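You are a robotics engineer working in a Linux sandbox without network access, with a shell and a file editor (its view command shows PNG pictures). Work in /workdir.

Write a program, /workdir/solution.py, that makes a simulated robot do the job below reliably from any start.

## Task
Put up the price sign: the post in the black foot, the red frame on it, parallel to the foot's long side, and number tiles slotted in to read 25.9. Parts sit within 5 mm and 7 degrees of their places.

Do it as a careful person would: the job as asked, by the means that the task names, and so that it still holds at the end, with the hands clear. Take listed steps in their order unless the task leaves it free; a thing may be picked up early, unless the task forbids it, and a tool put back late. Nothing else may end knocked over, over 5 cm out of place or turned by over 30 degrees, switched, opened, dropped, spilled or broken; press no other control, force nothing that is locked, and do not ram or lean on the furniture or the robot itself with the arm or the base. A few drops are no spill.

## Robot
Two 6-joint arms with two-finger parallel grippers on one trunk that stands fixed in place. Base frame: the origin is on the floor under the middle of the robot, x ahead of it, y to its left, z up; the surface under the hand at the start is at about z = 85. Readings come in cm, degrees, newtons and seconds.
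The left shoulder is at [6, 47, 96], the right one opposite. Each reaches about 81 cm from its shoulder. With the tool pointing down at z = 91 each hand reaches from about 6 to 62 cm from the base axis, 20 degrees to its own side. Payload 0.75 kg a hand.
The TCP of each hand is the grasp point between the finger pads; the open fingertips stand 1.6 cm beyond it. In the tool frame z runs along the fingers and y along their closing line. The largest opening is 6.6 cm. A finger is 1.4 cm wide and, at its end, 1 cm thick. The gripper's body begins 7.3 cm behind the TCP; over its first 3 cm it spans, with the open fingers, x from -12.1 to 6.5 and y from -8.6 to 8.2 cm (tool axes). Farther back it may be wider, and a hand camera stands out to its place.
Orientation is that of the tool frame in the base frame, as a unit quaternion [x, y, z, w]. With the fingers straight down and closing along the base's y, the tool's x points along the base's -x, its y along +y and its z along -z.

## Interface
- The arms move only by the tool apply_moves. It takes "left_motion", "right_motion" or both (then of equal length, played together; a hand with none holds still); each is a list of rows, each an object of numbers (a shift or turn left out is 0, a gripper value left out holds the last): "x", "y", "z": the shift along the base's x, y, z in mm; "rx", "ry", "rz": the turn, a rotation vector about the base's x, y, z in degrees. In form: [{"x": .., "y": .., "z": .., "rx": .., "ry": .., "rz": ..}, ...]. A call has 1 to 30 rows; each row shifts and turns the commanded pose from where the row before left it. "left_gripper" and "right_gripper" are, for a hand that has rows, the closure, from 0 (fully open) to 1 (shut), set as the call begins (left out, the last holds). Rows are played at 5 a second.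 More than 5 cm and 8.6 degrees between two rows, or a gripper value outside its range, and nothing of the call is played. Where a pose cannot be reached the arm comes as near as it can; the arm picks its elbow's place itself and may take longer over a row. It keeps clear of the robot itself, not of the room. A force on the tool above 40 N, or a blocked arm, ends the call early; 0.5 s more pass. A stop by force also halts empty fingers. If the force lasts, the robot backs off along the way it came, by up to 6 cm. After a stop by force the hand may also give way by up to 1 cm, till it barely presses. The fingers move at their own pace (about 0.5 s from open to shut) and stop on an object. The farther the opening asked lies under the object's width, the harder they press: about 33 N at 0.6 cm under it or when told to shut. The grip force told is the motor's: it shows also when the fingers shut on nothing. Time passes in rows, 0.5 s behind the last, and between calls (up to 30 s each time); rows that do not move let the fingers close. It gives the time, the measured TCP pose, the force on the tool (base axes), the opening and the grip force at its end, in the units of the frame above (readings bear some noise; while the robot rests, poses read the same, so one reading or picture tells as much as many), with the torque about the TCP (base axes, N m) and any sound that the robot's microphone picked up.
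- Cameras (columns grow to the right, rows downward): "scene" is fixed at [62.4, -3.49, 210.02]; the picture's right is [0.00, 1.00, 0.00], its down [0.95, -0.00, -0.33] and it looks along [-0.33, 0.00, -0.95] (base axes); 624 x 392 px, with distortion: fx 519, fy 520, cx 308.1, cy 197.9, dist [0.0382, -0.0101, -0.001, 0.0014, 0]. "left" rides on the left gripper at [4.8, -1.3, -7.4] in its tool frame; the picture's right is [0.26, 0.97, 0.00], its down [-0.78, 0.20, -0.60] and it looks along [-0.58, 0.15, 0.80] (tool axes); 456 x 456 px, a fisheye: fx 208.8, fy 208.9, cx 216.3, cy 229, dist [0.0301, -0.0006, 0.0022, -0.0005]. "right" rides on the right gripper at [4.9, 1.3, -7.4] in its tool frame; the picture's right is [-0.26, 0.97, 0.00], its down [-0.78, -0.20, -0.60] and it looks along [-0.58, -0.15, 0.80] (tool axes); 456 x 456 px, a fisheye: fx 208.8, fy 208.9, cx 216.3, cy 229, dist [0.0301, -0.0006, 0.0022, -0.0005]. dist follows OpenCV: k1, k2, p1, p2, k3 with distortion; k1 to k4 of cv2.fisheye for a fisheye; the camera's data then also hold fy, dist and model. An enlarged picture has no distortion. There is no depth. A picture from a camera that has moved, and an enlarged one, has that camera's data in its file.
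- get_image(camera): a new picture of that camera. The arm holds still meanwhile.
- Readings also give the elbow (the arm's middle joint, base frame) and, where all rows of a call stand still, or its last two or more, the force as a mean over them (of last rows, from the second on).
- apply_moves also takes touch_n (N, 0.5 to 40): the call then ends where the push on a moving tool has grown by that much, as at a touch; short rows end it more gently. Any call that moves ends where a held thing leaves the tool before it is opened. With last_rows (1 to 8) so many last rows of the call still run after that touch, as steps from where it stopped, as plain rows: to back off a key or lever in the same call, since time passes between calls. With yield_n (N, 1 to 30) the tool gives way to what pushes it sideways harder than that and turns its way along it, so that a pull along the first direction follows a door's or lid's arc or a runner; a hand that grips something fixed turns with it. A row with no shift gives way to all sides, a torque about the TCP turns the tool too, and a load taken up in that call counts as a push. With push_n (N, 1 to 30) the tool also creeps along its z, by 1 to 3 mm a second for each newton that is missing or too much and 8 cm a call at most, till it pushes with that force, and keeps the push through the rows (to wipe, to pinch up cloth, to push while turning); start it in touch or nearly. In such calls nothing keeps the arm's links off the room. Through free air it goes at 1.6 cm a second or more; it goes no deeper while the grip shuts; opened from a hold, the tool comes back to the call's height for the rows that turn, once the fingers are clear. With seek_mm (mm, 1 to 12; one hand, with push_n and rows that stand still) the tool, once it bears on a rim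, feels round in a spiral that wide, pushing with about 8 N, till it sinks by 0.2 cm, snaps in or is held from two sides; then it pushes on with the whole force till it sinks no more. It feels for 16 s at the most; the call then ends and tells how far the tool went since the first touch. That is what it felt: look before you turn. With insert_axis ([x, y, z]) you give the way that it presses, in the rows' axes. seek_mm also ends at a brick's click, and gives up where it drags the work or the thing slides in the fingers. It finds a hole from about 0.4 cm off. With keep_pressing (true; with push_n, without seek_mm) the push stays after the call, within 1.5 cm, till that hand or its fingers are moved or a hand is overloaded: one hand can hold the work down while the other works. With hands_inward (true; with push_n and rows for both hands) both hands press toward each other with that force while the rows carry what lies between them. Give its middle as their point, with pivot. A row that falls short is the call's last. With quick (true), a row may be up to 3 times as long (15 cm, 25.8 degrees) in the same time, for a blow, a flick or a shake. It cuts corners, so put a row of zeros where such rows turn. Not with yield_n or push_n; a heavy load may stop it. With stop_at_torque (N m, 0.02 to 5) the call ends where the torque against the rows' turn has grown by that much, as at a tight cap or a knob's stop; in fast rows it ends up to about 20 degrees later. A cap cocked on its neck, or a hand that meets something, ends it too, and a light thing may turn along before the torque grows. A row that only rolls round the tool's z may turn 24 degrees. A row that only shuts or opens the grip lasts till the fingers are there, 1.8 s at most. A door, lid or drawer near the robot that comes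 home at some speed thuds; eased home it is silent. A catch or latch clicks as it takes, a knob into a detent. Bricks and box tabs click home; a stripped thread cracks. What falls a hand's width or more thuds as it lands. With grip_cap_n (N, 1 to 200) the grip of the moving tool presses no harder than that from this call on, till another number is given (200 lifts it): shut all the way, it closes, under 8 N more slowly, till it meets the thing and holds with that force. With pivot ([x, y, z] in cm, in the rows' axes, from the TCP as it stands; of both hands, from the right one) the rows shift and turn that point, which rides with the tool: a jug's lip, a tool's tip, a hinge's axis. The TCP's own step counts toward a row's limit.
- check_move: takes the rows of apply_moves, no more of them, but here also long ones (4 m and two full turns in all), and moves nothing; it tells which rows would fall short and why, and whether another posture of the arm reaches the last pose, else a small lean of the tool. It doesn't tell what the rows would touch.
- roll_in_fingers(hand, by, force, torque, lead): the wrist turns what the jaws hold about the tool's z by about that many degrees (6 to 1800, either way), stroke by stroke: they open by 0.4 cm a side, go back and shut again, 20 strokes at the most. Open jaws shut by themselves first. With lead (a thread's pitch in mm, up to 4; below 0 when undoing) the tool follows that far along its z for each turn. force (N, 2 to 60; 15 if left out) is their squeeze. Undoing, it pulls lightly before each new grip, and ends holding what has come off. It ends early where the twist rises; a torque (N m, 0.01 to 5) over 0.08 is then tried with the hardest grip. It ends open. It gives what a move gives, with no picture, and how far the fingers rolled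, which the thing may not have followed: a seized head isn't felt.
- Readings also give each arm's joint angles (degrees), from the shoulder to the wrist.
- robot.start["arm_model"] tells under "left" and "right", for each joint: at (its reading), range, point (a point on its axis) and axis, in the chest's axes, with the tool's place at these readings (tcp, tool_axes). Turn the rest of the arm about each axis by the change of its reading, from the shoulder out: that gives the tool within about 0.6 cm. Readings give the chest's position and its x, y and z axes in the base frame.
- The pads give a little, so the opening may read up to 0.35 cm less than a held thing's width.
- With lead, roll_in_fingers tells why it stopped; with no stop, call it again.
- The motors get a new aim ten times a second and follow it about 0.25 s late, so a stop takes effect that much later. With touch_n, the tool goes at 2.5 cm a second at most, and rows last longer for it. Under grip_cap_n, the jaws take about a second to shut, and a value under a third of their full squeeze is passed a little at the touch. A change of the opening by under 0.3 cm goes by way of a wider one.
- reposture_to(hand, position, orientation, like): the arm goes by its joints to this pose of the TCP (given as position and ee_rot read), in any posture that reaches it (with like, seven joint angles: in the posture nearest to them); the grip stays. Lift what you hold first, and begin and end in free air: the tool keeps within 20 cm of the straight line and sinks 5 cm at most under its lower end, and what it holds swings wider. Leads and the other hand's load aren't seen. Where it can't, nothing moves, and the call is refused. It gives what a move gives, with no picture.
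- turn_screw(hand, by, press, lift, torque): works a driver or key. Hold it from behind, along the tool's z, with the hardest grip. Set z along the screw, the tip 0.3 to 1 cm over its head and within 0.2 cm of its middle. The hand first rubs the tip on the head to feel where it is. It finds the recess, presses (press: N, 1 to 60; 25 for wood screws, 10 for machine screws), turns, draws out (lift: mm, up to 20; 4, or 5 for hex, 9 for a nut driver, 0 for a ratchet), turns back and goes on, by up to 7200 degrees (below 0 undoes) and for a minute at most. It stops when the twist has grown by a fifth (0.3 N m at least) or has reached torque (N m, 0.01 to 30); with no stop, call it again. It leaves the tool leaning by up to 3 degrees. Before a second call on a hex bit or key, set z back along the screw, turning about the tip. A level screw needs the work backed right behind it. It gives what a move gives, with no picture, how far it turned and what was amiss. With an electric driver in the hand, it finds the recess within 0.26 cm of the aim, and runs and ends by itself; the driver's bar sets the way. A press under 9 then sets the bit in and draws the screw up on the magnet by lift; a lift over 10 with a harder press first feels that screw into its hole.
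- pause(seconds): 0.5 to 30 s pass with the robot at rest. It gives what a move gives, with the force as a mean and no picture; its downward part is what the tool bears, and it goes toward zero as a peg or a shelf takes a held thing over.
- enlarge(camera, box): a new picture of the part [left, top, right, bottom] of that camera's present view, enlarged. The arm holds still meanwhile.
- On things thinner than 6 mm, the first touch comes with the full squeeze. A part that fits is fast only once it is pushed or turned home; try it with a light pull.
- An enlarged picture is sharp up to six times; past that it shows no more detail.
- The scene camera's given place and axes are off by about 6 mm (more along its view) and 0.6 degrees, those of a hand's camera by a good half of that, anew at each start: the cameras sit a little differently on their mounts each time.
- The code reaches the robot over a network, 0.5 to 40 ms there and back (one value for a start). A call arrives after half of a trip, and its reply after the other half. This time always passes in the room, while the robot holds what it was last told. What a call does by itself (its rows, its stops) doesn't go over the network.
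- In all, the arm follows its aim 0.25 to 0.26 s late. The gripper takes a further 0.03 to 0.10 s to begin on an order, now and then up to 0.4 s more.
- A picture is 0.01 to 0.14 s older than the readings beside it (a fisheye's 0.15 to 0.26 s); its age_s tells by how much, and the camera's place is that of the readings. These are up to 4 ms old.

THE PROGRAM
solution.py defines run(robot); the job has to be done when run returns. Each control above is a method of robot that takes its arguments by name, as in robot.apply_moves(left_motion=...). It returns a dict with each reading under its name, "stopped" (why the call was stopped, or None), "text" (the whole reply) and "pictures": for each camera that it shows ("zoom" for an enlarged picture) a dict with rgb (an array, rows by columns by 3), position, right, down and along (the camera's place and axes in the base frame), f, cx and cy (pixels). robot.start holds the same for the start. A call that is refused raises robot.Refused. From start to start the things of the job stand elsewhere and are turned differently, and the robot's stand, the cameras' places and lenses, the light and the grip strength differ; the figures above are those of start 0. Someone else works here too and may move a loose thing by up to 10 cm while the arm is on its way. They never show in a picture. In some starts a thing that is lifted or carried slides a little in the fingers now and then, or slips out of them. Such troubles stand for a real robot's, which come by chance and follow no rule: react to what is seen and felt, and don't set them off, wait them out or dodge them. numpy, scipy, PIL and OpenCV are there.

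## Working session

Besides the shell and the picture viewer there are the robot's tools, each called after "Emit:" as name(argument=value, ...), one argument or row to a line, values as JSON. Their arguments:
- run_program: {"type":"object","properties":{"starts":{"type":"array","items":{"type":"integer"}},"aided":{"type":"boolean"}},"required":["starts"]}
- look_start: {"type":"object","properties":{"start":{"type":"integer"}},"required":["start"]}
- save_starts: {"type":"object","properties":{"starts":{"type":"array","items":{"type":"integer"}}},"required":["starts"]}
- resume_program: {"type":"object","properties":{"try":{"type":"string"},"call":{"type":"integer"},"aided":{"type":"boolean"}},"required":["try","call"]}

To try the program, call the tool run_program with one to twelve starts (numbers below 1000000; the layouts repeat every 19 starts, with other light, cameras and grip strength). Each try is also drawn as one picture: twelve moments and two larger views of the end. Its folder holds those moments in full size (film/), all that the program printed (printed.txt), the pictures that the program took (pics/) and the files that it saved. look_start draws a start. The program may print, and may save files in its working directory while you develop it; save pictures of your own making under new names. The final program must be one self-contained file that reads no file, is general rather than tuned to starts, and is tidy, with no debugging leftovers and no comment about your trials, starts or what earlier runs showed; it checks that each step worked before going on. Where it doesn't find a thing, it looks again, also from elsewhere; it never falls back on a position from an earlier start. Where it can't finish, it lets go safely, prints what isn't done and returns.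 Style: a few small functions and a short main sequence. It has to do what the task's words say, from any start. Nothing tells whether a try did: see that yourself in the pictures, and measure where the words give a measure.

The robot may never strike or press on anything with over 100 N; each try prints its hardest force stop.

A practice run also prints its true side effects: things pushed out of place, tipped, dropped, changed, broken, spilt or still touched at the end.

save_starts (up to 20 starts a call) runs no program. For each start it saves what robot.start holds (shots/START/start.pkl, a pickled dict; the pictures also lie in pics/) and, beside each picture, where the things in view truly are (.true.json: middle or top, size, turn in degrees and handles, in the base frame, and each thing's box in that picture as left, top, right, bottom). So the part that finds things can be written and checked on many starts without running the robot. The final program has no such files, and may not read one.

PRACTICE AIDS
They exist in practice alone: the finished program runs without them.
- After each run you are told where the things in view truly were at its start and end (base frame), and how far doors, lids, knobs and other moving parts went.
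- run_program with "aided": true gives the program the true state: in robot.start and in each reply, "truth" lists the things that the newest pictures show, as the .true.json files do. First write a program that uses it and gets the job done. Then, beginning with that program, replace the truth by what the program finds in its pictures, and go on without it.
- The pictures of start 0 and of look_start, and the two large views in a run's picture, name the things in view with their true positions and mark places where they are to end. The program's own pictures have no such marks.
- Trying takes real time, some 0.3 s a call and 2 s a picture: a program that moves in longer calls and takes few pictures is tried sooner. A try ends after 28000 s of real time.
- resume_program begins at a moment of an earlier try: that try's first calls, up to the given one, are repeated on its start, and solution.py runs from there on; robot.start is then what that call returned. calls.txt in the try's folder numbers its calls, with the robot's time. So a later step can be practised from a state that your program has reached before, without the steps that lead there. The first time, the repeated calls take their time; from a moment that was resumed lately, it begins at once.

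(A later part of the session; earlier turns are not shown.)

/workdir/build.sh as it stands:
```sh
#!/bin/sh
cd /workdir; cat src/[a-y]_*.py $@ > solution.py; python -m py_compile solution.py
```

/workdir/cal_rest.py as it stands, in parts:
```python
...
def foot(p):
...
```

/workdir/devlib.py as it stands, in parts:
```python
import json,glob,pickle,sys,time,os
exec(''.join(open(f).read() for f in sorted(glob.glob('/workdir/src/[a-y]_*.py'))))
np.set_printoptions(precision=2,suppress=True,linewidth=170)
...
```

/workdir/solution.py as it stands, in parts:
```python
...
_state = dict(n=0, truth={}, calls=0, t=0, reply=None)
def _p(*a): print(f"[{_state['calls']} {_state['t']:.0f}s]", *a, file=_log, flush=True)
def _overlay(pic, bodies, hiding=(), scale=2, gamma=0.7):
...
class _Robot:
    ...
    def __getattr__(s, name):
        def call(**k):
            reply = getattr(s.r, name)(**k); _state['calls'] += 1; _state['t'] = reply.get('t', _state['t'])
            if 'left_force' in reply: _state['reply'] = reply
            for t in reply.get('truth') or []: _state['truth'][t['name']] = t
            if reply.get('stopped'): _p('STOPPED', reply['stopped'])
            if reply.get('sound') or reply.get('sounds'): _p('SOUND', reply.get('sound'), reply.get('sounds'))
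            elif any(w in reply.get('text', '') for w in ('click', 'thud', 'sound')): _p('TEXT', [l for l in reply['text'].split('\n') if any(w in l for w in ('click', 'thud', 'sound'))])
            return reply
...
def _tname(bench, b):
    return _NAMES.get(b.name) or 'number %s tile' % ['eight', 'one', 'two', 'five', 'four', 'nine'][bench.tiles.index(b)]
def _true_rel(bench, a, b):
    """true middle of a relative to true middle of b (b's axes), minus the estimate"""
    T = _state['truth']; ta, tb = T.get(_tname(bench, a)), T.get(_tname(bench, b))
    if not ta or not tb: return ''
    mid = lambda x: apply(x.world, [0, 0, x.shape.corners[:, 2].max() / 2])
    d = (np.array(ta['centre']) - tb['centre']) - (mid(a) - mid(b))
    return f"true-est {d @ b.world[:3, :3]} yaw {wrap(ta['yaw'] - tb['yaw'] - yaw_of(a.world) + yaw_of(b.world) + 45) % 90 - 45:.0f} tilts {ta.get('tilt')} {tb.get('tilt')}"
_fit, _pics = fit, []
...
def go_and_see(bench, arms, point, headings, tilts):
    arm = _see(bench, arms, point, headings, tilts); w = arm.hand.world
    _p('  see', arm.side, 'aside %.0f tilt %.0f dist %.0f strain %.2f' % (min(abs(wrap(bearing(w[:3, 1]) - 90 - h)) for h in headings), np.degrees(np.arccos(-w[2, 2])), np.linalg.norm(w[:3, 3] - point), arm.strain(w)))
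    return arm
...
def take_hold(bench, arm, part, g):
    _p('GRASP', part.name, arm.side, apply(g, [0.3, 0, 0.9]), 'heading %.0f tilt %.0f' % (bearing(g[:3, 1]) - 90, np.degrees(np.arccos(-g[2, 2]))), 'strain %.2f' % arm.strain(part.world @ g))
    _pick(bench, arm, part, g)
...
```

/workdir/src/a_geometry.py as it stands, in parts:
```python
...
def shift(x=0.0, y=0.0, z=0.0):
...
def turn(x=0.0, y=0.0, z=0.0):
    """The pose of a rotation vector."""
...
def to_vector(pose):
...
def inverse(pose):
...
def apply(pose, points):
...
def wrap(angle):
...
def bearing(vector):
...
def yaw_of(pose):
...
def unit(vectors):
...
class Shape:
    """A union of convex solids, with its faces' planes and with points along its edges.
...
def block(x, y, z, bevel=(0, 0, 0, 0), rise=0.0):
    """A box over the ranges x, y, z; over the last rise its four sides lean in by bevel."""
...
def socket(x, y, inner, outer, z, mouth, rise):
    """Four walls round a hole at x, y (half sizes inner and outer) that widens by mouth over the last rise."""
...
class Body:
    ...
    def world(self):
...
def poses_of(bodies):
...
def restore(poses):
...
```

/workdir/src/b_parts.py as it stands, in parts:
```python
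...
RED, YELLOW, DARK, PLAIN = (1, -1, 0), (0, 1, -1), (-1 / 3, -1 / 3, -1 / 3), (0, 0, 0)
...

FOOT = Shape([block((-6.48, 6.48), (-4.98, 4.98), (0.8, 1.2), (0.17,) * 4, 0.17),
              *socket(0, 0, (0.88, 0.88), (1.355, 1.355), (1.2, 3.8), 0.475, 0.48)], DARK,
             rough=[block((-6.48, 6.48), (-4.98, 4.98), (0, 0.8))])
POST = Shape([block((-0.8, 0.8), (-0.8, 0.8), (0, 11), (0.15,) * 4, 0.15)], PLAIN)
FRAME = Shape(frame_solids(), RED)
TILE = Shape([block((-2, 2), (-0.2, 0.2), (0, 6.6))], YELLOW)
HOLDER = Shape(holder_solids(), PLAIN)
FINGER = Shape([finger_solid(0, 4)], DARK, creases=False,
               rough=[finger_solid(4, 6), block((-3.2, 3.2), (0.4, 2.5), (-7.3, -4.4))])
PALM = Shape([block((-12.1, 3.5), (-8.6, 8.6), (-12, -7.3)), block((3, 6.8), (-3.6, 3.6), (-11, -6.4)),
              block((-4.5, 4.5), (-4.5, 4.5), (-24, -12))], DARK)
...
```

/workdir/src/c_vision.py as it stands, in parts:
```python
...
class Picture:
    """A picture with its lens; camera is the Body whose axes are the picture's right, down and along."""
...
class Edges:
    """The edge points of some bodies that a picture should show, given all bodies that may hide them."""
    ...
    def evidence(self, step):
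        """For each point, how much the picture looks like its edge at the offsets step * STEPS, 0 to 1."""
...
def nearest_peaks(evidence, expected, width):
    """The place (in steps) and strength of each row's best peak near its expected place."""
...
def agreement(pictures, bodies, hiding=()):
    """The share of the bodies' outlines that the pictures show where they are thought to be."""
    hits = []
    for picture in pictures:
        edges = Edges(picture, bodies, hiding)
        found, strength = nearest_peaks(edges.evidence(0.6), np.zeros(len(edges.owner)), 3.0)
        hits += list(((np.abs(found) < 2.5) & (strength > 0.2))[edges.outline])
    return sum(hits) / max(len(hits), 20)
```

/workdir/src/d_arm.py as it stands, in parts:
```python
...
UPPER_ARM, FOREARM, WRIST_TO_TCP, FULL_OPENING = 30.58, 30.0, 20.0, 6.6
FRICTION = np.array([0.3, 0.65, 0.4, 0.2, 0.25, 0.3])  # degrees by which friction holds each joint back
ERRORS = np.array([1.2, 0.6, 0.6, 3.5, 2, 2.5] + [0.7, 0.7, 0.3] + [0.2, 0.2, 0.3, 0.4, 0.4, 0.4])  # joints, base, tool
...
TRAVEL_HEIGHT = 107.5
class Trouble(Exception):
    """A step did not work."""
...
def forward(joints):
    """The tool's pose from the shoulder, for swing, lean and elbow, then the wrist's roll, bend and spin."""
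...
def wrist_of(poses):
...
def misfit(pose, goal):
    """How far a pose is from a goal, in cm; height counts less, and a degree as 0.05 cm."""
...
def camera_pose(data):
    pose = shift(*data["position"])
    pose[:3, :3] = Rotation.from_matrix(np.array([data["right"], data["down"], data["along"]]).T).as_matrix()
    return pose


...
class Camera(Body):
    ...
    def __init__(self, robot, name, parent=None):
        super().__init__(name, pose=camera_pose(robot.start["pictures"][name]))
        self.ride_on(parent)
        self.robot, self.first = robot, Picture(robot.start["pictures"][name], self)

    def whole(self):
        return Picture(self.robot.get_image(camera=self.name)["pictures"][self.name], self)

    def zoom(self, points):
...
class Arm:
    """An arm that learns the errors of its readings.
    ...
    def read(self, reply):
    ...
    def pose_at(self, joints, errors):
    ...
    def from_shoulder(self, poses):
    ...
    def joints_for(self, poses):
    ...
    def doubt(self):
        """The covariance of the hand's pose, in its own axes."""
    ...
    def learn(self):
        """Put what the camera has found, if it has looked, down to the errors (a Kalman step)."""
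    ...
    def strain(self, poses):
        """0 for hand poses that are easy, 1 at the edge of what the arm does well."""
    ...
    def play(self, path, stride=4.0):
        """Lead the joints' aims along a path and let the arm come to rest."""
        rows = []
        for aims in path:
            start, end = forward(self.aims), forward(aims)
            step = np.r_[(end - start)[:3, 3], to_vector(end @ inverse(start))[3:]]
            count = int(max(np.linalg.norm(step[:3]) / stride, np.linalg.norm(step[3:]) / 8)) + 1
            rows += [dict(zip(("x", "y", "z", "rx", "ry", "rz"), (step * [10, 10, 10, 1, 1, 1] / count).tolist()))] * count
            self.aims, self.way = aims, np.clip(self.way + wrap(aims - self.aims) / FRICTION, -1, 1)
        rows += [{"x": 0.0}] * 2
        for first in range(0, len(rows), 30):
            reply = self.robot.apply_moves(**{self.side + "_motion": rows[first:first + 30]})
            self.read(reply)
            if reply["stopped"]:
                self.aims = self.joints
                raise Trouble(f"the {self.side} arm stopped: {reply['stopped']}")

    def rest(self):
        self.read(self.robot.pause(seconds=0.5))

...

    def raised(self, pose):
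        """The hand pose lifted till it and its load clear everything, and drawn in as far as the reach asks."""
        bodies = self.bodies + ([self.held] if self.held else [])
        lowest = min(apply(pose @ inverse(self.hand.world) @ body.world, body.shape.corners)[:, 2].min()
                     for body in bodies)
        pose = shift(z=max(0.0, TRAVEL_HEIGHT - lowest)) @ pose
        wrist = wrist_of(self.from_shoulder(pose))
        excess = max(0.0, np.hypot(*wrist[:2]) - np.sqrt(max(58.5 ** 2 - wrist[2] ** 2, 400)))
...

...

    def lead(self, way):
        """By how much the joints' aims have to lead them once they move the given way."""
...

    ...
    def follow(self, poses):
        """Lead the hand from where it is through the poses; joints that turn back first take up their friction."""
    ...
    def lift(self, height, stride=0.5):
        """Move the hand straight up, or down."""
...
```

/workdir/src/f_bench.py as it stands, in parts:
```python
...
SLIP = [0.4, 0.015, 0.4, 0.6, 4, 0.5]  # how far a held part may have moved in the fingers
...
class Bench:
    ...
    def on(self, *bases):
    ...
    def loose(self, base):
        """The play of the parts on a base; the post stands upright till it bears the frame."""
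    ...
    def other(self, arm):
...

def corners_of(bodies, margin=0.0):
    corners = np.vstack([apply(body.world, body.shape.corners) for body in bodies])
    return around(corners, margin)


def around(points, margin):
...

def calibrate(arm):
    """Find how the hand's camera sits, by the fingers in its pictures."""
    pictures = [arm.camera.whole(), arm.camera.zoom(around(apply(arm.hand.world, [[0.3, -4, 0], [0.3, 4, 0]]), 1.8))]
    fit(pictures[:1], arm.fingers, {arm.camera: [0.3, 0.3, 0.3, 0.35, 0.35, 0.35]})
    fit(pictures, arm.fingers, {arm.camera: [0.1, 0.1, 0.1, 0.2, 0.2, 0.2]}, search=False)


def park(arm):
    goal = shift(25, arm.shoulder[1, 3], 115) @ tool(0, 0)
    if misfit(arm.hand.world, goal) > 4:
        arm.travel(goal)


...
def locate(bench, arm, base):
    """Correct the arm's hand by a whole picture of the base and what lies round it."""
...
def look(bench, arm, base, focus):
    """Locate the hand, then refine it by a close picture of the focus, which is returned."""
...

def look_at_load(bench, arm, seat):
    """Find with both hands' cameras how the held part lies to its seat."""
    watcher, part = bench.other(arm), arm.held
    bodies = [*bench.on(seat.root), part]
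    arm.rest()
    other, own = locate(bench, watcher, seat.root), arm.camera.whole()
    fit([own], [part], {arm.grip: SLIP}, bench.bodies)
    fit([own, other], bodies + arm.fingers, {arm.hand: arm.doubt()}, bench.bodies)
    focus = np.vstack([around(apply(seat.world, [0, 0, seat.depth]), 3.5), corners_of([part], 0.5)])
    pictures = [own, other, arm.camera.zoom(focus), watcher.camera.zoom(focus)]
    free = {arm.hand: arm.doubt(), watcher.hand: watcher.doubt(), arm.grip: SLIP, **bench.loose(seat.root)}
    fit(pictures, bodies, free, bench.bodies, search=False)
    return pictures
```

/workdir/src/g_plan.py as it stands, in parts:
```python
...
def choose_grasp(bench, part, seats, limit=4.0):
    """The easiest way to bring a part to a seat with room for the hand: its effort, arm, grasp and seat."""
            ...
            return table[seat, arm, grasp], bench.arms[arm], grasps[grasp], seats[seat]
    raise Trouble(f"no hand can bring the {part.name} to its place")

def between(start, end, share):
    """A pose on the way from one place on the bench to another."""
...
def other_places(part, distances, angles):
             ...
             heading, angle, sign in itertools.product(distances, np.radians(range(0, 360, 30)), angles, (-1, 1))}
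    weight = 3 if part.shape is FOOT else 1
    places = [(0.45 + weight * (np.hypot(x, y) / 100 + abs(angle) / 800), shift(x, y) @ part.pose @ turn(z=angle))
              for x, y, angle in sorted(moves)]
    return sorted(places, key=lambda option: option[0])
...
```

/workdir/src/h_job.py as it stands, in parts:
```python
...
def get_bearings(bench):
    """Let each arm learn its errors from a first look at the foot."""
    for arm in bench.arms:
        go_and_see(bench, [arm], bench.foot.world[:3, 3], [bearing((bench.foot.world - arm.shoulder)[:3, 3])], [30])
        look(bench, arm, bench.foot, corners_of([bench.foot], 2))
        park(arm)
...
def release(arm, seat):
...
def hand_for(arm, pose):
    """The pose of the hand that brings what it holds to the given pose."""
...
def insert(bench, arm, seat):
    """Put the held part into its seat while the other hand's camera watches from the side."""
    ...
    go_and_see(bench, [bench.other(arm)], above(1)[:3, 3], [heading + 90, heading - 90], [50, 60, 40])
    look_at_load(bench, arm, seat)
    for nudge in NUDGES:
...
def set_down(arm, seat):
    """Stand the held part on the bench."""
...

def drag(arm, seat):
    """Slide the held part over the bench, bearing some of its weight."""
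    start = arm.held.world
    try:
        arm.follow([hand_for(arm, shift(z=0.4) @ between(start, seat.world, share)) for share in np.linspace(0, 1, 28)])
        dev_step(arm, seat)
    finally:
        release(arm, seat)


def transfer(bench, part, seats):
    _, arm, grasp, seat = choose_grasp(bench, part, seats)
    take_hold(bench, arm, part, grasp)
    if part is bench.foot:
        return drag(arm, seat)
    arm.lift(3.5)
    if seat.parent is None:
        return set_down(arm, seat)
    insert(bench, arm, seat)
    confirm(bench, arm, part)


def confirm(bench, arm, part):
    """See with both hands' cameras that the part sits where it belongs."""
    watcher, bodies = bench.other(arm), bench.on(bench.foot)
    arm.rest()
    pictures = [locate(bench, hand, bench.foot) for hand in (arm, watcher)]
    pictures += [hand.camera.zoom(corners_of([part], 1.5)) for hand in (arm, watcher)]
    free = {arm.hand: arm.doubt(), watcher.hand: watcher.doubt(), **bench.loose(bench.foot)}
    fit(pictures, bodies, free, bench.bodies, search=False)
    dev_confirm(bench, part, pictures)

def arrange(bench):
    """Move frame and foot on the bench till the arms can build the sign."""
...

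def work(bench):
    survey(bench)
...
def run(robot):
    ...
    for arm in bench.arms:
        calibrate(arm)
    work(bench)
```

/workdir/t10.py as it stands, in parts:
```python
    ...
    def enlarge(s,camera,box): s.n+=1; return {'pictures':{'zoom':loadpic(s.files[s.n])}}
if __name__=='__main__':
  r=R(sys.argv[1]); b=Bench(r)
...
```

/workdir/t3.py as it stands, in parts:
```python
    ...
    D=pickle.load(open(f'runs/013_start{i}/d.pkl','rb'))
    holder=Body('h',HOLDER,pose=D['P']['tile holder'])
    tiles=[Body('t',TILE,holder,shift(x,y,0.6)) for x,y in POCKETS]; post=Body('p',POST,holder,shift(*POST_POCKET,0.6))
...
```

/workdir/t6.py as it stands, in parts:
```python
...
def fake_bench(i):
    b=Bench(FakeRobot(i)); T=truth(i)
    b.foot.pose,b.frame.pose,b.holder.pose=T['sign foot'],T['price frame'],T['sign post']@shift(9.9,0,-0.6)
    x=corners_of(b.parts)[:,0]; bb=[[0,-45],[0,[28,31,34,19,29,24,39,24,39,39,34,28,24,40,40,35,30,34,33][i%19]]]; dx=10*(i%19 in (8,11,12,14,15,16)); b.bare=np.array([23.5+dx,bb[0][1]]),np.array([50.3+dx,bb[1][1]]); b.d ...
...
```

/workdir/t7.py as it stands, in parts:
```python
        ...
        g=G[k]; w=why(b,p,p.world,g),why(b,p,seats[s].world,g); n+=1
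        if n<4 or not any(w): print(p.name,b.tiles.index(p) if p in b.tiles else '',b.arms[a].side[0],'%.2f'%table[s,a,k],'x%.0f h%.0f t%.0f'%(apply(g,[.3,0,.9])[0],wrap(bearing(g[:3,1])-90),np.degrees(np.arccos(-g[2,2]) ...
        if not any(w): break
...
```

```bash
cd /workdir && df -h . | tail -1 && du -sh runs && python - <<'E'
p='src/b_parts.py'; s=open(p).read()
s=s.replace('''FOOT = Shape([block((-6.48, 6.48), (-4.98, 4.98), (0.8, 1.2), (0.17,) * 4, 0.17),
              *socket(0, 0, (0.88, 0.88), (1.355, 1.355), (1.2, 3.8), 0.475, 0.48)], DARK,
             rough=[block((-6.48, 6.48), (-4.98, 4.98), (0, 0.8))])''','''FOOT = Shape([block((-6.43, 6.43), (-4.93, 4.93), (0.8, 1.15)),
              *socket(0, 0, (0.88, 0.88), (1.355, 1.355), (1.15, 3.8), 0.475, 0.48)], DARK,
             rough=[block((-6.43, 6.43), (-4.93, 4.93), (0, 0.8))])''')
open(p,'w').write(s)

p='src/c_vision.py'; s=open(p).read()
s=s.replace('''        edges = Edges(picture, bodies, hiding)
        found, strength = nearest_peaks(edges.evidence(0.6), np.zeros(len(edges.owner)), 3.0)
''','''        edges = Edges(picture, bodies, hiding)
        step = max(0.6, 0.04 * picture.focal[0] / np.linalg.norm((bodies[0].world - picture.camera.world)[:3, 3]))
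        found, strength = nearest_peaks(edges.evidence(step), np.zeros(len(edges.owner)), 3.0)
''')
open(p,'w').write(s)

p='src/d_arm.py'; s=open(p).read()
i=s.index('    def raised(self, pose):'); j=s.index('    def lead(self')
s=s[:i]+'''    def raised(self, joints):
        """The joint angles that lift hand and load clear of everything, drawn in as far as the reach asks."""
        corners = apply(inverse(self.hand.world), corners_of(self.bodies + ([self.held] if self.held else [])))
        for _ in range(2):
            pose = self.pose_at(joints, self.errors) @ self.hand.pose
            pose = shift(z=max(0.0, TRAVEL_HEIGHT - apply(pose, corners)[:, 2].min())) @ pose
            wrist = wrist_of(self.from_shoulder(pose))
            excess = max(0.0, np.hypot(*wrist[:2]) - np.sqrt(max(58.5 ** 2 - wrist[2] ** 2, 400)))
            change = wrap(self.joints_for(shift(*(-excess * unit(wrist[:2]))) @ pose) - joints)
            joints = np.clip(joints + change + self.errors[:6], -RANGES, RANGES) - self.errors[:6]
        return joints

    def travel(self, goal):
        """Bring the hand to the goal by a way that leads over everything."""
        self.learn()
        start, end = self.raised(self.joints), self.raised(self.joints_for(goal))
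        way = np.linspace(start, end, int(np.abs(end - start).max() / 5) + 2)
        self.play([*map(self.raised, way), self.joints_for(goal)])

'''+s[j:]
s=s.replace("joints = np.clip(joints + change + self.errors[:6], -RANGES, RANGES) - self.errors[:6]","joints = np.clip(joints + change, -RANGES, RANGES)")
s=s.replace("FRICTION = np.array","RANGES = np.array([170, 78, 160, 170, 121, 170])\nFRICTION = np.array")
s=s.replace('''        rows += [{"x": 0.0}] * 2
        for first in range(0, len(rows), 30):
            reply = self.robot.apply_moves(**{self.side + "_motion": rows[first:first + 30]})
            self.read(reply)
            if reply["stopped"]:
                self.aims = self.joints
                raise Trouble(f"the {self.side} arm stopped: {reply['stopped']}")
''','''        rows += [{"x": 0.0}] * 2
        for first in range(0, len(rows), 30):
            reply = self.robot.apply_moves(**{self.side + "_motion": rows[first:first + 30]})
            self.read(reply)
            if reply["stopped"]:
                break
        if reply["stopped"] or misfit(forward(self.joints), forward(self.aims)) > 3:
            self.aims = self.joints
            raise Trouble(f"the {self.side} arm stopped: {reply['stopped'] or 'it fell short'}")
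''')
open(p,'w').write(s)

p='src/f_bench.py'; s=open(p).read()
i=s.index('def corners_of'); j=s.index('def calibrate')
helpers=s[i:j]; s=s[:i]+s[j:]
i=s.index('def calibrate'); j=s.index('def park')
s=s[:i]+'''def calibrate(arm):
    """Find how the hand's camera sits, by the open fingers before two backgrounds."""
    camera = arm.camera
    pictures = [camera.first, camera.whole(), camera.zoom(around(apply(arm.hand.world, [[0.3, -4, 0], [0.3, 4, 0]]), 1.8))]
    brightest = np.maximum(pictures[0].rgb, pictures[1].rgb)
    outlines = Picture({**camera.first.data, "rgb": np.maximum(brightest, 0.3 * np.percentile(brightest, 90))}, camera)
    fit([outlines], arm.fingers, {camera: [0.3, 0.3, 0.3, 0.35, 0.35, 0.35]})
    fit(pictures, arm.fingers, {camera: [0.1, 0.1, 0.1, 0.2, 0.2, 0.2]}, search=False)


'''+s[j:]
i=s.index('def look_at_load')
s=s[:i]+'''def look_at_load(bench, arm, seat):
    """Find with both hands' cameras how the held part lies to its seat."""
    watcher, part, base = bench.other(arm), arm.held, bench.on(seat.root)
    arm.rest()
    pictures = [locate(bench, watcher, seat.root), arm.camera.whole()]
    hand, grip = {arm.hand: arm.doubt()}, {arm.grip: SLIP}
    expected, found = poses_of([arm.hand, arm.grip]), []
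    for steps in ([(pictures, [*base, part, *arm.fingers], hand)],
                  [(pictures, [*base, *arm.fingers], hand), (pictures, [part], grip)],
                  [(pictures[1:], [part], grip), (pictures, [*base, part, *arm.fingers], hand)]):
        restore(expected)
        for step in steps:
            fit(*step, bench.bodies)
        fit(pictures, [*base, part], hand | grip, bench.bodies, search=False)
        found.append((min(agreement(pictures, bodies, bench.bodies) for bodies in (base, [part])), poses_of(expected)))
        if found[-1][0] > 0.75:
            break
    restore(max(found, key=lambda pair: pair[0])[1])
    focus = np.vstack([around(apply(seat.world, [0, 0, seat.depth]), 3.5), corners_of([part], 0.5)])
    pictures += [watcher.camera.zoom(focus), arm.camera.zoom(focus)]
    fit(pictures, [*base, part], hand | grip | {watcher.hand: watcher.doubt()} | bench.loose(seat.root), bench.bodies,
        search=False)
    return pictures
'''
open(p,'w').write(s)
p='src/a_geometry.py'; s=open(p).read()
s=s.rstrip()+'\n\n\n'+helpers.rstrip()+'\n'
open(p,'w').write(s)

p='src/h_job.py'; s=open(p).read()
s=s.replace('''    """Let each arm learn its errors from a first look at the foot."""''','''    """Let each arm learn its camera's place and its own errors from a first look at the foot."""''')
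s=s.replace('''[30])
        look(''','''[30])
        calibrate(arm)
        look(''')
s=s.replace('''    for arm in bench.arms:
        calibrate(arm)
    work(bench)''','''    work(bench)''')
open(p,'w').write(s)
E
cat > hooks.py <<'E'


# ======== development hooks
import pickle, io, time as _time
RESUME = None
np.set_printoptions(precision=2, suppress=True, linewidth=200, floatmode='fixed')
_log = open('log.txt', 'w')
_state = dict(n=0, truth={}, calls=0, t=0, reply=None, pics=0, replies=[], robot=None)
_SHAPES = dict(FOOT=FOOT, POST=POST, FRAME=FRAME, TILE=TILE, HOLDER=HOLDER, FINGER=FINGER, PALM=PALM, Body=Body, Seat=Seat, Camera=Camera, Arm=Arm, Bench=Bench, Picture=Picture)
def _p(*a): print(f"[{_state['calls']} {_state['t']:.0f}s]", *a, file=_log, flush=True)
def _dumps(obj):
    class P(pickle.Pickler):
        def persistent_id(s, o):
            if isinstance(o, _Robot): return 'robot'
            if isinstance(o, np.ndarray) and o.ndim == 3 and o.shape[0] > 100: return ('rgb', o.shape)
            return next((k for k, v in _SHAPES.items() if v is o), None)
    f = io.BytesIO(); P(f).dump(obj); return f.getvalue()
def _loads(data, robot):
    class U(pickle.Unpickler):
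        def persistent_load(s, k): return robot if k == 'robot' else np.zeros(k[1], np.uint8) if k[0] == 'rgb' else _SHAPES[k]
    return U(io.BytesIO(data)).load()
_USUAL = ('t:', 'left_', 'right_', 'chest', 'It is shown', 'Picture', 'picture')
class _Robot:
    def __init__(s, r): s.r = r; s.start = r.start; s.Refused = r.Refused
    def __getattr__(s, name):
        def call(**k):
            reply = getattr(s.r, name)(**k); _state['calls'] += 1; _state['t'] = reply.get('t', _state['t'])
            if 'left_force' in reply: _state['reply'] = reply
            for t in reply.get('truth') or []: _state['truth'][t['name']] = t
            pic = name in ('get_image', 'enlarge'); _state['pics'] += pic
            _state['replies'].append(({k: v for k, v in reply.items() if k not in ('pictures', 'text', 'truth')}, _state['pics'] if pic else None))
            odd = [l for l in reply.get('text', '').split('\n') if l.strip() and not l.startswith(_USUAL)]
            if reply.get('stopped') or (odd and not pic and _state.setdefault('odd', {}).setdefault(odd[0][:12], []).__len__() < 3):
                _p('TEXT', reply.get('stopped'), [l[:200] for l in odd]); odd and _state.setdefault('odd', {}).setdefault(odd[0][:12], []).append(1)
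            return reply
        return call
_NAMES = {'foot': 'sign foot', 'post': 'sign post', 'frame': 'price frame', 'holder': 'tile holder'}
def _tname(bench, b):
    return _NAMES.get(b.name) or 'number %s tile' % ['eight', 'one', 'two', 'five', 'four', 'nine'][bench.tiles.index(b)]
def _true_rel(bench, a, b):
    T = _state['truth']; ta, tb = T.get(_tname(bench, a)), T.get(_tname(bench, b))
    if not ta or not tb: return ''
    mid = lambda x: apply(x.world, [0, 0, x.shape.corners[:, 2].max() / 2])
    d = (np.array(ta['centre']) - tb['centre']) - (mid(a) - mid(b))
    return f"true-est {d @ b.world[:3, :3]} yaw {wrap(ta['yaw'] - tb['yaw'] - yaw_of(a.world) + yaw_of(b.world) + 45) % 90 - 45:.0f} tilts {ta.get('tilt')} {tb.get('tilt')}"
_fit, _pics = fit, []
def fit(pictures, *a, **k):
    _pics[:] = pictures; return _fit(pictures, *a, **k)
def _ag(bodies, bench): return '/'.join('%.0f' % (100 * agreement([p], bodies, bench.bodies)) for p in _pics)
def _watch(name, report):
    inner = globals()[name]
    def outer(*a):
        before, n = _dumps(a), len(_state['replies'])
        try: return inner(*a)
        finally:
            _state['n'] += 1
            pickle.dump((name, before, _state['replies'][n:], _dumps(a), dict(_state['truth'])), open('s%03d.pkl' % _state['n'], 'wb'))
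            _p('s%03d' % _state['n'], *report(*a))
    globals()[name] = outer
_watch('look', lambda bench, arm, base, focus: ('look', arm.side, base.name, to_vector(arm.hand.pose), _ag(bench.on(base), bench)))
_watch('look_at_load', lambda bench, arm, seat: ('load', arm.held.name, 'off', to_vector(inverse(seat.world @ shift(z=seat.depth)) @ arm.held.world), 'grip', to_vector(arm.grip.pose), _ag(bench.on(seat.root), bench), _ag([arm.held], bench), _true_rel(bench, arm.held, seat.parent)))
_watch('confirm', lambda bench, arm, part: ('confirm', part.name, _ag(bench.on(bench.foot), bench), _ag([part], bench), _true_rel(bench, part, bench.foot)))
_watch('survey', lambda bench: ('survey', *[(b.name, b.world[:2, 3].round(1).tolist(), round(yaw_of(b.world))) for b in bench.parts[:3]], np.ravel(bench.bare or 0)))
_watch('calibrate', lambda arm: ('mount', arm.side, arm.camera.pose[:3, 3], ['%.2f' % agreement([p], arm.fingers) for p in _pics]))
_lift = Arm.lift
def _lifted(s, height, stride=0.5):
    _lift(s, height, stride)
    if height < 0 and s.held: _state.setdefault('steps', []).append((s.held.world, _state['reply'][s.side + '_force'][2]))
Arm.lift = _lifted
_press = press_home
def press_home(arm, seat):
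    _state['steps'] = [(arm.held.world, _state['reply'][arm.side + '_force'][2])]
    try: return _press(arm, seat)
    finally: _p('  press', ' '.join('(%.2f %.2f %.2f|%.0f)' % (*(inverse(seat.world) @ w)[:3, 3], f) for w, f in _state['steps']))
_plan = plan_sign
def plan_sign(bench):
    t = _time.process_time(); moves = _plan(bench)
    _p('PLAN', bench.facing, [(p.name, (pl - p.pose)[:2, 3].round().tolist(), round(yaw_of(inverse(p.pose) @ pl))) for p, pl in moves], '%.0fs' % (_time.process_time() - t)); return moves
_see = go_and_see
def go_and_see(bench, arms, point, headings, tilts):
    arm = _see(bench, arms, point, headings, tilts); w = arm.hand.world
    _p('  see', arm.side, 'aside %.0f tilt %.0f dist %.0f strain %.2f' % (min(abs(wrap(bearing(w[:3, 1]) - 90 - h)) for h in headings), np.degrees(np.arccos(-w[2, 2])), np.linalg.norm(w[:3, 3] - point), arm.strain(w)))
    return arm
_pick = take_hold
def take_hold(bench, arm, part, g):
    _p('GRASP', part.name, arm.side, 'x %.1f' % apply(g, [0.3, 0, 0.9])[0], 'heading %.0f tilt %.0f' % (bearing(g[:3, 1]) - 90, np.degrees(np.arccos(-g[2, 2]))), 'strain %.2f' % arm.strain(part.world @ g))
    _pick(bench, arm, part, g); _p('  held', arm.opening, to_vector(arm.grip.pose))
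_transfer = transfer
def transfer(bench, *a):
    open('r%03d.pkl' % _state['calls'], 'wb').write(_dumps(bench)); return _transfer(bench, *a)
_down = Arm.come_down
def _come_down(s, goal, *a, **k):
    n = _state['calls']; _down(s, goal, *a, **k)
    if _state['calls'] - n > 4: _p('  down', s.side, 'calls', _state['calls'] - n, (s.hand.world - goal)[:3, 3], '%.2f' % misfit(s.hand.world, goal))
Arm.come_down = _come_down
_init = Trouble.__init__
def _trouble(s, text):
    _init(s, text)
    if 'no hand can' not in text: _p('TROUBLE', text)
Trouble.__init__ = _trouble
_run, _Bench = run, Bench
def run(robot):
    global Bench
    robot = _Robot(robot)
    if RESUME: Bench = lambda robot: _loads(open(RESUME, 'rb').read(), robot)
    try: _run(robot)
    except Trouble as e: print('TROUBLE', e)
    _p('END cpu %.0f' % _time.process_time())
E
sed -i '/dev_step/d; /dev_confirm/d' src/h_job.py
cat > replay.py <<'E'
"""python replay.py RUN N [N...] : re-run saved looks with the present sources; overlay in tmp/a.jpg (after=as the run left it)"""
import sys,os,glob,json
os.chdir('/workdir/tmp')
exec(''.join(open(f).read() for f in sorted(glob.glob('/workdir/src/[a-y]_*.py')))+open('/workdir/hooks.py').read())
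os.chdir('/workdir'); _log=sys.stdout
def loadpic(path):
    d=json.load(open(path+'.json')); d['rgb']=cv2.imread(path+'.png')[...,::-1].copy(); return d
def overlay(pic,bodies,hiding=(),scale=1.4,gamma=0.7):
    im=(255*(pic.rgb[...,::-1]/255.)**gamma).astype(np.uint8)
    im=cv2.resize(im,None,fx=scale,fy=scale,interpolation=cv2.INTER_CUBIC)
    e=Edges(pic,list(bodies),hiding); found,st=nearest_peaks(e.evidence(0.6),np.zeros(len(e.owner)),3.0)
    for p,f,s in zip(e.start,found,st):
        cv2.circle(im,tuple(np.rint(((p+0.5)*scale-0.5)*16).astype(int)),15,(0,255,0) if abs(f)<2.5 and s>0.2 else (255,0,255),-1,cv2.LINE_AA,4)
    return im
class Fake(_Robot):
    def __init__(s,run,replies):
        s.files=sorted((f[:-4] for f in glob.glob(f'/workdir/runs/{run}/pics/*.png') if not os.path.basename(f).startswith('000_')),key=lambda f:int(os.path.basename(f).split('_')[0])); s.replies=list(replies); s.run=run; s.taken=[]
    def __getattr__(s,name):
        def call(**k):
            pic=name in('get_image','enlarge')
            if not s.replies: raise Trouble('no more recorded replies')
            def ok(r):
                if (r[1] is not None)!=pic: return False
                if not pic: return True
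                f=s.files[r[1]-1]
                if name=='get_image': return f.endswith(k['camera'])
                return f.endswith('zoom') and np.linalg.norm(np.subtract(json.load(open(f+'.json'))['position'],s.cams[k['camera']].world[:3,3]))<6
            r=next((r for r in s.replies if ok(r)),None)
            if r is None: raise Trouble('no more recorded replies')
            s.replies=[q for q in s.replies if q is not r]
            if not pic: return r[0]
            d=loadpic(s.files[r[1]-1]); s.taken.append(Picture(d,s.cams[k['camera']]))
            return {**r[0],'pictures':{'zoom' if name=='enlarge' else k['camera']:d}}
        return call
def load(run,n,after=False):
    run=os.path.basename(glob.glob(f'/workdir/runs/{run}*')[0])
    name,before,replies,aft,truth=pickle.load(open(f'/workdir/runs/{run}/s{int(n):03d}.pkl','rb'))
    robot=Fake(run,replies); args=_loads(aft if after else before,robot); _state['truth']=truth
    arms=args[0].arms if hasattr(args[0],'arms') else [args[0]]
    robot.cams={a.side:a.camera for a in arms}
    if hasattr(args[0],'arms'): robot.cams['scene']=args[0].scene
    for k,c in robot.cams.items():
        f=f'/workdir/runs/{run}/pics/000_{k}.png'
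        if os.path.exists(f): c.first.rgb=cv2.imread(f)[...,::-1].copy()
    return name,args,robot
def draw(robot,args,path='/workdir/tmp/a.jpg',pick=None,scale=1.4):
    bench=args[0]; bodies=(bench.parts+[f for a in bench.arms for f in a.fingers]) if hasattr(bench,'arms') else bench.fingers
    pics=robot.taken if pick is None else [robot.taken[i] for i in pick]
    ims=[overlay(p,bodies,bench.bodies,scale) for p in pics]
    h=max(i.shape[0] for i in ims); w=max(i.shape[1] for i in ims); ims=[np.pad(i,((0,h-i.shape[0]),(0,w-i.shape[1]),(0,0))) for i in ims]
    if len(ims)>1 and len(ims)%2: ims.append(0*ims[0])
    cv2.imwrite(path,np.vstack([np.hstack(ims[i:i+2]) for i in range(0,len(ims),2)]))
def replay(run,n):
    name,args,robot=load(run,n); _state['n']=int(n)-1; os.chdir('/workdir/tmp')
    try: globals()[name](*args)
    except Trouble as e: pass
    os.chdir('/workdir'); return robot,args
if __name__=='__main__':
    for n in sys.argv[2:]: robot,args=replay(sys.argv[1],n)
    draw(robot,args)
E
./build.sh hooks.py; cut -c1-175 runs/024_start1/log.txt | grep -v "opening\|hands\|  step" | tail -n +13 | cut -c1-170 | head -70
```

```text
/dev/vda        252G  2.1G   80G   3% /
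595M	runs
[33 62s] look right holder o06 hand [-0.18  0.23 -0.09  0.68 -1.31 -0.09] sd [0.5, 0.5, 0.4, 1.0, 1.2, 0.9] ['0.74', '0.85']
[34 70s] PLAN 180 [('foot', [0.0, 0.0], 26)] 3s
[34 70s] GRASP foot left [0.00 0.00 2.80] heading -90 tilt 30 strain 0.00
[39 81s] look left foot o07 hand [-0.05 -0.16  0.11 -0.07  0.21  0.54] sd [0.4, 0.4, 0.4, 0.7, 0.7, 0.7] ['0.72', '1.00']
[40 87s]   down left calls 1 [0.10 0.14 0.18] 0.18
[43 88s] look left foot o08 hand [ 0.10 -0.17 -0.09  0.04 -0.25  0.12] sd [0.4, 0.4, 0.4, 0.7, 0.7, 0.7] ['0.60', '0.89']
[44 93s]   down left calls 1 [0.04 0.01 0.11] 0.05
[54 112s] survey ('foot', [39.5, 0.4], 74) ('frame', [39.6, 19.5], -80) ('holder', [32.3, -25.5], -85) [[ 23.60 -37.66]
 [ 50.80  31.60]]
[54 112s] PLAN 180 [] 0s
[54 112s] GRASP post right [0.00 0.00 9.60] heading 90 tilt 30 strain 0.00
[59 123s] look right holder o09 hand [-0.07  0.10 -0.12  0.33 -0.27 -0.41] sd [0.4, 0.4, 0.4, 0.7, 0.8, 0.7] ['0.82', '0.72']
[60 129s]   down right calls 1 [-0.19 -0.02  0.01] 0.19
[63 130s] look right holder o10 hand [ 0.02  0.18 -0.20  0.41 -0.23 -0.40] sd [0.4, 0.4, 0.4, 0.8, 0.7, 0.7] ['0.85', '0.93']
[64 135s]   down right calls 1 [ 0.01 -0.05 -0.05] 0.06
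[69 152s]   see left aside 21 tilt 60 dist 21 strain 0.32
[74 153s] load post o11 off [-0.41 -0.17  3.47  0.11  1.70  0.89] grip [ 0.03  0.01 -0.07 -0.27 -0.07 -0.05] true-est [ 0.07  0.14 -0.07] yaw -1 tilts 1 0
[78 166s]   down right calls 4 [-0.09  0.04  0.30] 0.13
[83 167s] load post o12 off [-0.10  0.04  2.29  0.04 -0.20 -0.37] grip [ 0.02 -0.00 -0.07 -0.10 -0.32  0.20] true-est [ 0.00  0.10 -0.09] yaw 0 tilts 1 0
[85 175s]   down right calls 2 [ 0.01 -0.01  0.01] 0.02
[90 176s] load post o13 off [-0.04 -0.00  0.61 -0.27 -0.11  0.48] grip [-0.03 -0.01  0.02 -0.14  0.23  0.17] true-est [-0.05  0.04 -0.01] yaw -0 tilts 1 0
[96 194s]   down right calls 6 [-0.04 -0.03 -0.07] 0.06
[108 209s] confirm post o14 0.88/0.84 0.83/0.85 0.76/0.96 0.89/0.76 true-est [-0.10 -0.03  0.00] yaw 0 tilts 0 0 lean 
[108 209s] GRASP frame left [-7.10  0.00  6.30] heading 0 tilt 50 strain 0.14
[115 229s] look left frame o15 hand [ 0.09 -0.03 -0.48  0.24 -0.60 -0.07] sd [0.4, 0.5, 0.4, 0.9, 0.9, 0.8] ['0.51', '1.00']
[116 237s]   down left calls 1 [-0.16  0.21  0.09] 0.27
[119 238s] look left frame o16 hand [-0.10 -0.07 -0.29  0.17  0.32  0.07] sd [0.4, 0.4, 0.4, 0.9, 0.8, 0.8] ['0.59', '0.80']
[122 250s]   down left calls 3 [-0.10 -0.02 -0.16] 0.11
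[127 265s]   see right aside 11 tilt 60 dist 16 strain 0.66
[132 266s] load frame o17 off [-0.43 -0.41  2.98 -2.60  0.91 -0.85] grip [-0.13  0.01 -0.27  0.08 -0.08  0.03] true-est [-0.00  0.08 -0.23] yaw -0 tilts 3 0
[136 281s]   down left calls 4 [ 0.04  0.01 -0.05] 0.05
[141 282s] load frame o18 off [-0.05  0.08  1.92 -0.58 -0.13 -0.26] grip [-0.14  0.02 -0.25  0.20 -0.09 -0.13] true-est [-0.05  0.06 -0.27] yaw 0 tilts 0 0
[143 290s]   down left calls 2 [0.10 0.08 0.16] 0.13
[148 291s] load frame o19 off [-0.16  0.18  0.66 -0.14  0.26  0.21] grip [-0.14  0.02 -0.19  0.21  0.09 -0.09] true-est [-0.15  0.08 -0.11] yaw -0 tilts 0 0
[158 322s]   down left calls 10 [ 0.02 -0.02 -0.03] 0.03
[170 336s] confirm frame o20 0.35/0.21 0.87/0.87 0.29/0.20 0.92/0.97 true-est [-0.05 -0.02 -0.10] yaw -0 tilts 0 0 lean 
[170 336s] GRASP tile right [0.60 0.00 5.70] heading -180 tilt 50 strain 0.53
[177 358s] look right holder o21 hand [-0.22  0.15  0.37 -0.01  0.52  0.24] sd [0.4, 0.5, 0.4, 0.8, 0.8, 0.8] ['0.81', '0.65']
[178 366s]   down right calls 1 [-0.23  0.01  0.07] 0.23
[181 367s] look right holder o22 hand [-0.18  0.18  0.27 -0.02  0.53  0.01] sd [0.4, 0.4, 0.4, 0.8, 0.8, 0.8] ['0.82', '0.77']
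[182 372s]   down right calls 1 [-0.12 -0.03  0.02] 0.13
[187 388s]   see left aside 1 tilt 60 dist 16 strain 0.47
[192 389s] load tile o23 off [ 0.08 -0.20  3.67 -1.39 -0.59  0.92] grip [ 0.13 -0.01  0.20 -0.20 -0.07 -0.24] true-est [ 0.01 -0.06 -0.00] yaw 0 tilts 2 0
[196 402s]   down right calls 4 [ 0.13 -0.07 -0.02] 0.15
[201 403s] load tile o24 off [ 0.01  0.10  1.98  0.06  0.12 -0.24] grip [ 0.16  0.00  0.08 -0.23 -0.43 -0.11] true-est [ 0.03 -0.07 -0.03] yaw 0 tilts 0 0
[203 412s]   down right calls 2 [-0.11 -0.02 -0.08] 0.12
[208 412s] load tile o25 off [ 0.06 -0.16  0.66 -0.20  0.18  0.62] grip [ 0.07 -0.00  0.02 -0.41 -0.27 -0.05] true-est [0.06 0.00 0.00] yaw 0 tilts 0 0
[210 421s]   down right calls 2 [ 0.04 -0.02  0.10] 0.06
[224 440s] confirm tile o26 0.37/0.46 0.86/0.89 0.32/0.21 0.69/0.60 true-est [-0.04  0.05  0.01] yaw 0 tilts 3 3 lean 
[224 440s] GRASP tile right [0.60 0.00 5.70] heading -180 tilt 40 strain 0.00
[230 456s] look right holder o27 hand [ 0.06  0.06  0.04  0.16 -0.36 -0.20] sd [0.3, 0.4, 0.3, 0.7, 0.7, 0.7] ['0.78', '0.60']
[233 469s]   down right calls 3 [-0.11 -0.05 -0.06] 0.12
[236 470s] look right holder o28 hand [-0.11  0.06  0.10  0.06  0.60 -0.18] sd [0.3, 0.3, 0.3, 0.7, 0.7, 0.7] ['0.69', '0.70']
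[237 475s]   down right calls 1 [-0.13 -0.09  0.09] 0.16
[242 489s]   see left aside 11 tilt 60 dist 16 strain 0.39
[247 490s] load tile o29 off [-0.04 -0.06  3.37 -2.34 -0.97  1.48] grip [-0.09  0.00  0.03 -0.25  0.53  0.23] true-est [-0.02 -0.03 -0.05] yaw -1 tilts 4 3
[249 499s]   down right calls 2 [ 0.15 -0.13 -0.28] 0.22
[254 500s] load tile o30 off [ 0.11  0.13  1.72  0.02 -0.34 -0.38] grip [-0.09 -0.00  0.17 -0.24  0.49  0.13] true-est [-0.02 -0.05 -0.11] yaw -1 tilts 3 3
[256 508s]   down right calls 2 [-0.02 -0.15  0.09] 0.15
[261 509s] load tile o31 off [ 0.16 -0.07  0.87 -0.27  0.13  0.18] grip [ 0.06  0.00  0.13 -0.55  0.20  0.12] true-est [-0.11  0.03 -0.17] yaw -0 tilts 3 3
[265 523s]   down right calls 4 [0.01 0.01 0.03] 0.02
[279 542s] confirm tile o32 0.33/0.17 0.79/0.74 0.24/0.11 0.55/0.61 true-est [ 0.07 -0.11  0.04] yaw 0 tilts 0 0 lean 
[279 542s] GRASP tile right [0.60 0.00 5.70] heading -180 tilt 30 strain 0.00
[285 560s] look right holder o33 hand [-0.06 -0.05 -0.02  0.02  0.04 -0.05] sd [0.3, 0.4, 0.3, 0.7, 0.7, 0.6] ['0.73', '0.64']
[286 568s]   down right calls 1 [-0.33 -0.01  0.06] 0.33
[289 569s] look right holder o34 hand [-0.10  0.01 -0.03  0.18  0.38 -0.25] sd [0.3, 0.3, 0.3, 0.7, 0.7, 0.6] ['0.87', '0.72']
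[290 576s]   down right calls 1 [-0.06 -0.15  0.02] 0.16
[295 591s]   see left aside 1 tilt 60 dist 16 strain 0.71
[300 592s] load tile o35 off [ 0.25 -0.43  3.95 -1.41 -0.14  2.02] grip [-0.11  0.01 -0.32 -0.87 -0.39  0.05] true-est [ 0.00  0.09 -0.16] yaw -1 tilts 2 0
[302 601s]   down right calls 2 [ 0.18 -0.11 -0.17] 0.22
```

```bash
cd /workdir && python - <<'E'
p='src/h_job.py'; s=open(p).read()
i=s.index('def drag('); j=s.index('def arrange(')
s=s[:i]+'''def drag(arm, seat):
    """Slide the held part over the bench, bearing some of its weight; a second pull makes up for the arm's give."""
    lead = arm.aims - arm.joints
    try:
        for count, height in ((24, 0.4), (6, 0.0)):
            arm.follow([hand_for(arm, shift(z=height) @ between(arm.held.world, seat.world, share))
                        for share in np.linspace(0, 1, count)])
        arm.play([arm.joints + lead])
    finally:
        release(arm, seat)


def confirm(bench, watcher, part):
    """See that the part sits where it belongs."""
    look(bench, watcher, bench.foot, corners_of([part], 1.5))


def transfer(bench, part, seats):
    _, arm, grasp, seat = choose_grasp(bench, part, seats)
    take_hold(bench, arm, part, grasp)
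    if part is bench.foot:
        return drag(arm, seat)
    arm.lift(3.5)
    if seat.parent is None:
        return set_down(arm, seat)
    insert(bench, arm, seat)
    confirm(bench, bench.other(arm), part)


'''+s[j:]
open(p,'w').write(s)
p='src/g_plan.py'; s=open(p).read()
s=s.replace('''    weight = 3 if part.shape is FOOT else 1
    places = [(0.45 + weight * (np.hypot(x, y) / 100 + abs(angle) / 800), shift(x, y) @ part.pose @ turn(z=angle))
              for x, y, angle in sorted(moves)]''','''    places = [(0.45 + np.hypot(x, y) / 70 + abs(angle) / 600 + 0.7 * (part.shape is FOOT) * (
        np.hypot(x, y) > 4.2 or abs(angle) > 26), shift(x, y) @ part.pose @ turn(z=angle)) for x, y, angle in sorted(moves)]''')
open(p,'w').write(s)
p='hooks.py'; s=open(p).read()
s=s.replace("_watch('confirm', lambda bench, arm, part: ('confirm', part.name, _ag(bench.on(bench.foot), bench), _ag([part], bench), _true_rel(bench, part, bench.foot)))","_watch('confirm', lambda bench, arm, part: ('confirm', part.name, _ag([part], bench), to_vector(inverse(part.home if part.home is not None else part.pose) @ part.pose), _true_rel(bench, part, bench.foot)))")
s=s.replace("def _watch(name, report):\n    inner = globals()[name]\n    def outer(*a):\n","def _watch(name, report):\n    inner = globals()[name]\n    def outer(*a):\n")
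open(p,'w').write(s)
E
./build.sh hooks.py
```

```text
(no output)
```

Emit:
run_program(
  starts=[14,2],
  aided=true,
)

```text
start 14: the program ran to its end; ended at 708 s after 352 calls; force stops 0; side effects: none; picture: runs/025_start14/film.png
truly, at the start (base frame, cm): sign foot middle [49.1, 10.0, 86.9], turned 154.0 degrees; sign post middle [47.4, -5.3, 91.1], turned -105.0 degrees; price frame middle [37.6, 11.6, 88.8], turned 86.0 degrees; number two tile middle [39.9, -21.9, 88.9], turned -105.0 degrees; number five tile middle [48.6, -11.4, 88.9], turned -105.0 degrees; number nine tile middle [45.3, -23.4, 88.9], turned -105.0 degrees; number eight tile middle [43.2, -9.9, 88.9], turned -105.0 degrees; number one tile middle [41.6, -15.9, 88.9], turned -105.0 degrees; number four tile middle [47.0, -17.4, 88.9], turned -105.0 degrees; tile holder middle [44.8, -14.7, 86.2], turned -105.0 degrees; power switch middle [62.7, 30.5, 90.0], turned to 10.0 degrees (shut -10.0, open 10.0); clear key middle [67.5, 28.0, 89.9], slid to -0.0 (shut 0.0, open 0.3); print key middle [67.5, 33.0, 89.9], slid to -0.0 (shut 0.0, open 0.3)
truly, at the end (base frame, cm): sign foot middle [38.7, 3.9, 86.9], turned 69.0 degrees; sign post middle [38.7, 3.9, 91.7], turned -111.0 degrees; price frame middle [38.7, 3.9, 98.6], turned -110.0 degrees; number two tile middle [39.8, 6.9, 101.1], turned -110.0 degrees; number five tile middle [38.3, 2.8, 101.1], turned -110.0 degrees; number nine tile middle [36.5, -1.9, 101.1], turned -110.0 degrees; number one tile middle [41.4, -15.9, 88.9], turned -105.0 degrees
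truly, parts that move: power switch turns from -10 (shut) to 10 (open) degrees: 10 at the start, 10 to 10 on the way, 10 at the end; clear key slides from 0 (shut) to 3 (open) mm: -0 at the start, -0 to -0 on the way, -0 at the end; print key slides from 0 (shut) to 3 (open) mm: -0 at the start, -0 to -0 on the way, -0 at the end; left bench drawer slides from 0 (shut) to 380 (open) mm: 0 at the start, 0 to 0 on the way, 0 at the end; right bench drawer slides from 0 (shut) to 380 (open) mm: 0 at the start, 0 to 0 on the way, 0 at the end

start 2: the program ran to its end; ended at 531 s after 280 calls; force stops 0; side effects: none; picture: runs/025_start2/film.png
truly, at the start (base frame, cm): sign foot middle [38.8, 0.5, 86.9], turned 86.0 degrees; sign post middle [36.9, -15.0, 91.1], turned -82.0 degrees; price frame middle [39.4, 22.1, 88.8], turned -47.0 degrees; number two tile middle [36.7, -33.2, 88.9], turned -82.0 degrees; number five tile middle [40.5, -20.1, 88.9], turned -82.0 degrees; number nine tile middle [42.2, -32.4, 88.9], turned -82.0 degrees; number eight tile middle [34.9, -20.9, 88.9], turned -82.0 degrees; number one tile middle [35.8, -27.1, 88.9], turned -82.0 degrees; power switch middle [52.7, 25.5, 90.0], turned to 10.0 degrees (shut -10.0, open 10.0); number four tile middle [41.4, -26.3, 88.9], turned -82.0 degrees; tile holder middle [38.3, -24.7, 86.2], turned -82.0 degrees; clear key middle [57.5, 23.0, 89.9], slid to -0.0 (shut 0.0, open 0.3); print key middle [57.5, 28.0, 89.9], slid to -0.0 (shut 0.0, open 0.3); price station middle [66.5, 16.5, 95.7], turned -90.0 degrees; left bench drawer middle [42.2, -16.2, 69.1], slid to 0.0 (shut 0.0, open 38.0); right-foot cream plush mule middle [67.0, -12.6, 88.8], turned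 -87.0 degrees
truly, at the end (base frame, cm): sign foot middle [38.8, 0.5, 86.9], turned 86.0 degrees; sign post middle [38.8, 0.5, 91.7], turned -4.0 degrees; price frame middle [38.8, 0.5, 98.6], turned -93.0 degrees; number two tile middle [39.0, 3.7, 101.1], turned -93.0 degrees; number five tile middle [38.7, -0.7, 101.1], turned -93.0 degrees; number nine tile middle [38.3, -5.7, 101.1], turned -93.0 degrees; number one tile middle [35.8, -27.1, 88.9], turned -82.0 degrees; number four tile middle [41.3, -26.3, 88.9], turned -82.0 degrees; number eight tile middle [34.9, -20.9, 88.9], turned -82.0 degrees; tile holder middle [38.2, -24.7, 86.2], turned -82.0 degrees; power switch middle [52.7, 25.5, 90.0], turned to 10.0 degrees (shut -10.0, open 10.0)
truly, parts that move: power switch turns from -10 (shut) to 10 (open) degrees: 10 at the start, 10 to 10 on the way, 10 at the end; clear key slides from 0 (shut) to 3 (open) mm: -0 at the start, -0 to -0 on the way, -0 at the end; print key slides from 0 (shut) to 3 (open) mm: -0 at the start, -0 to -0 on the way, -0 at the end; left bench drawer slides from 0 (shut) to 380 (open) mm: 0 at the start, 0 to 0 on the way, 0 at the end; printer lid turns from 0 (shut) to 105 (open) degrees: -0 at the start, -0 to -0 on the way, -0 at the end
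```

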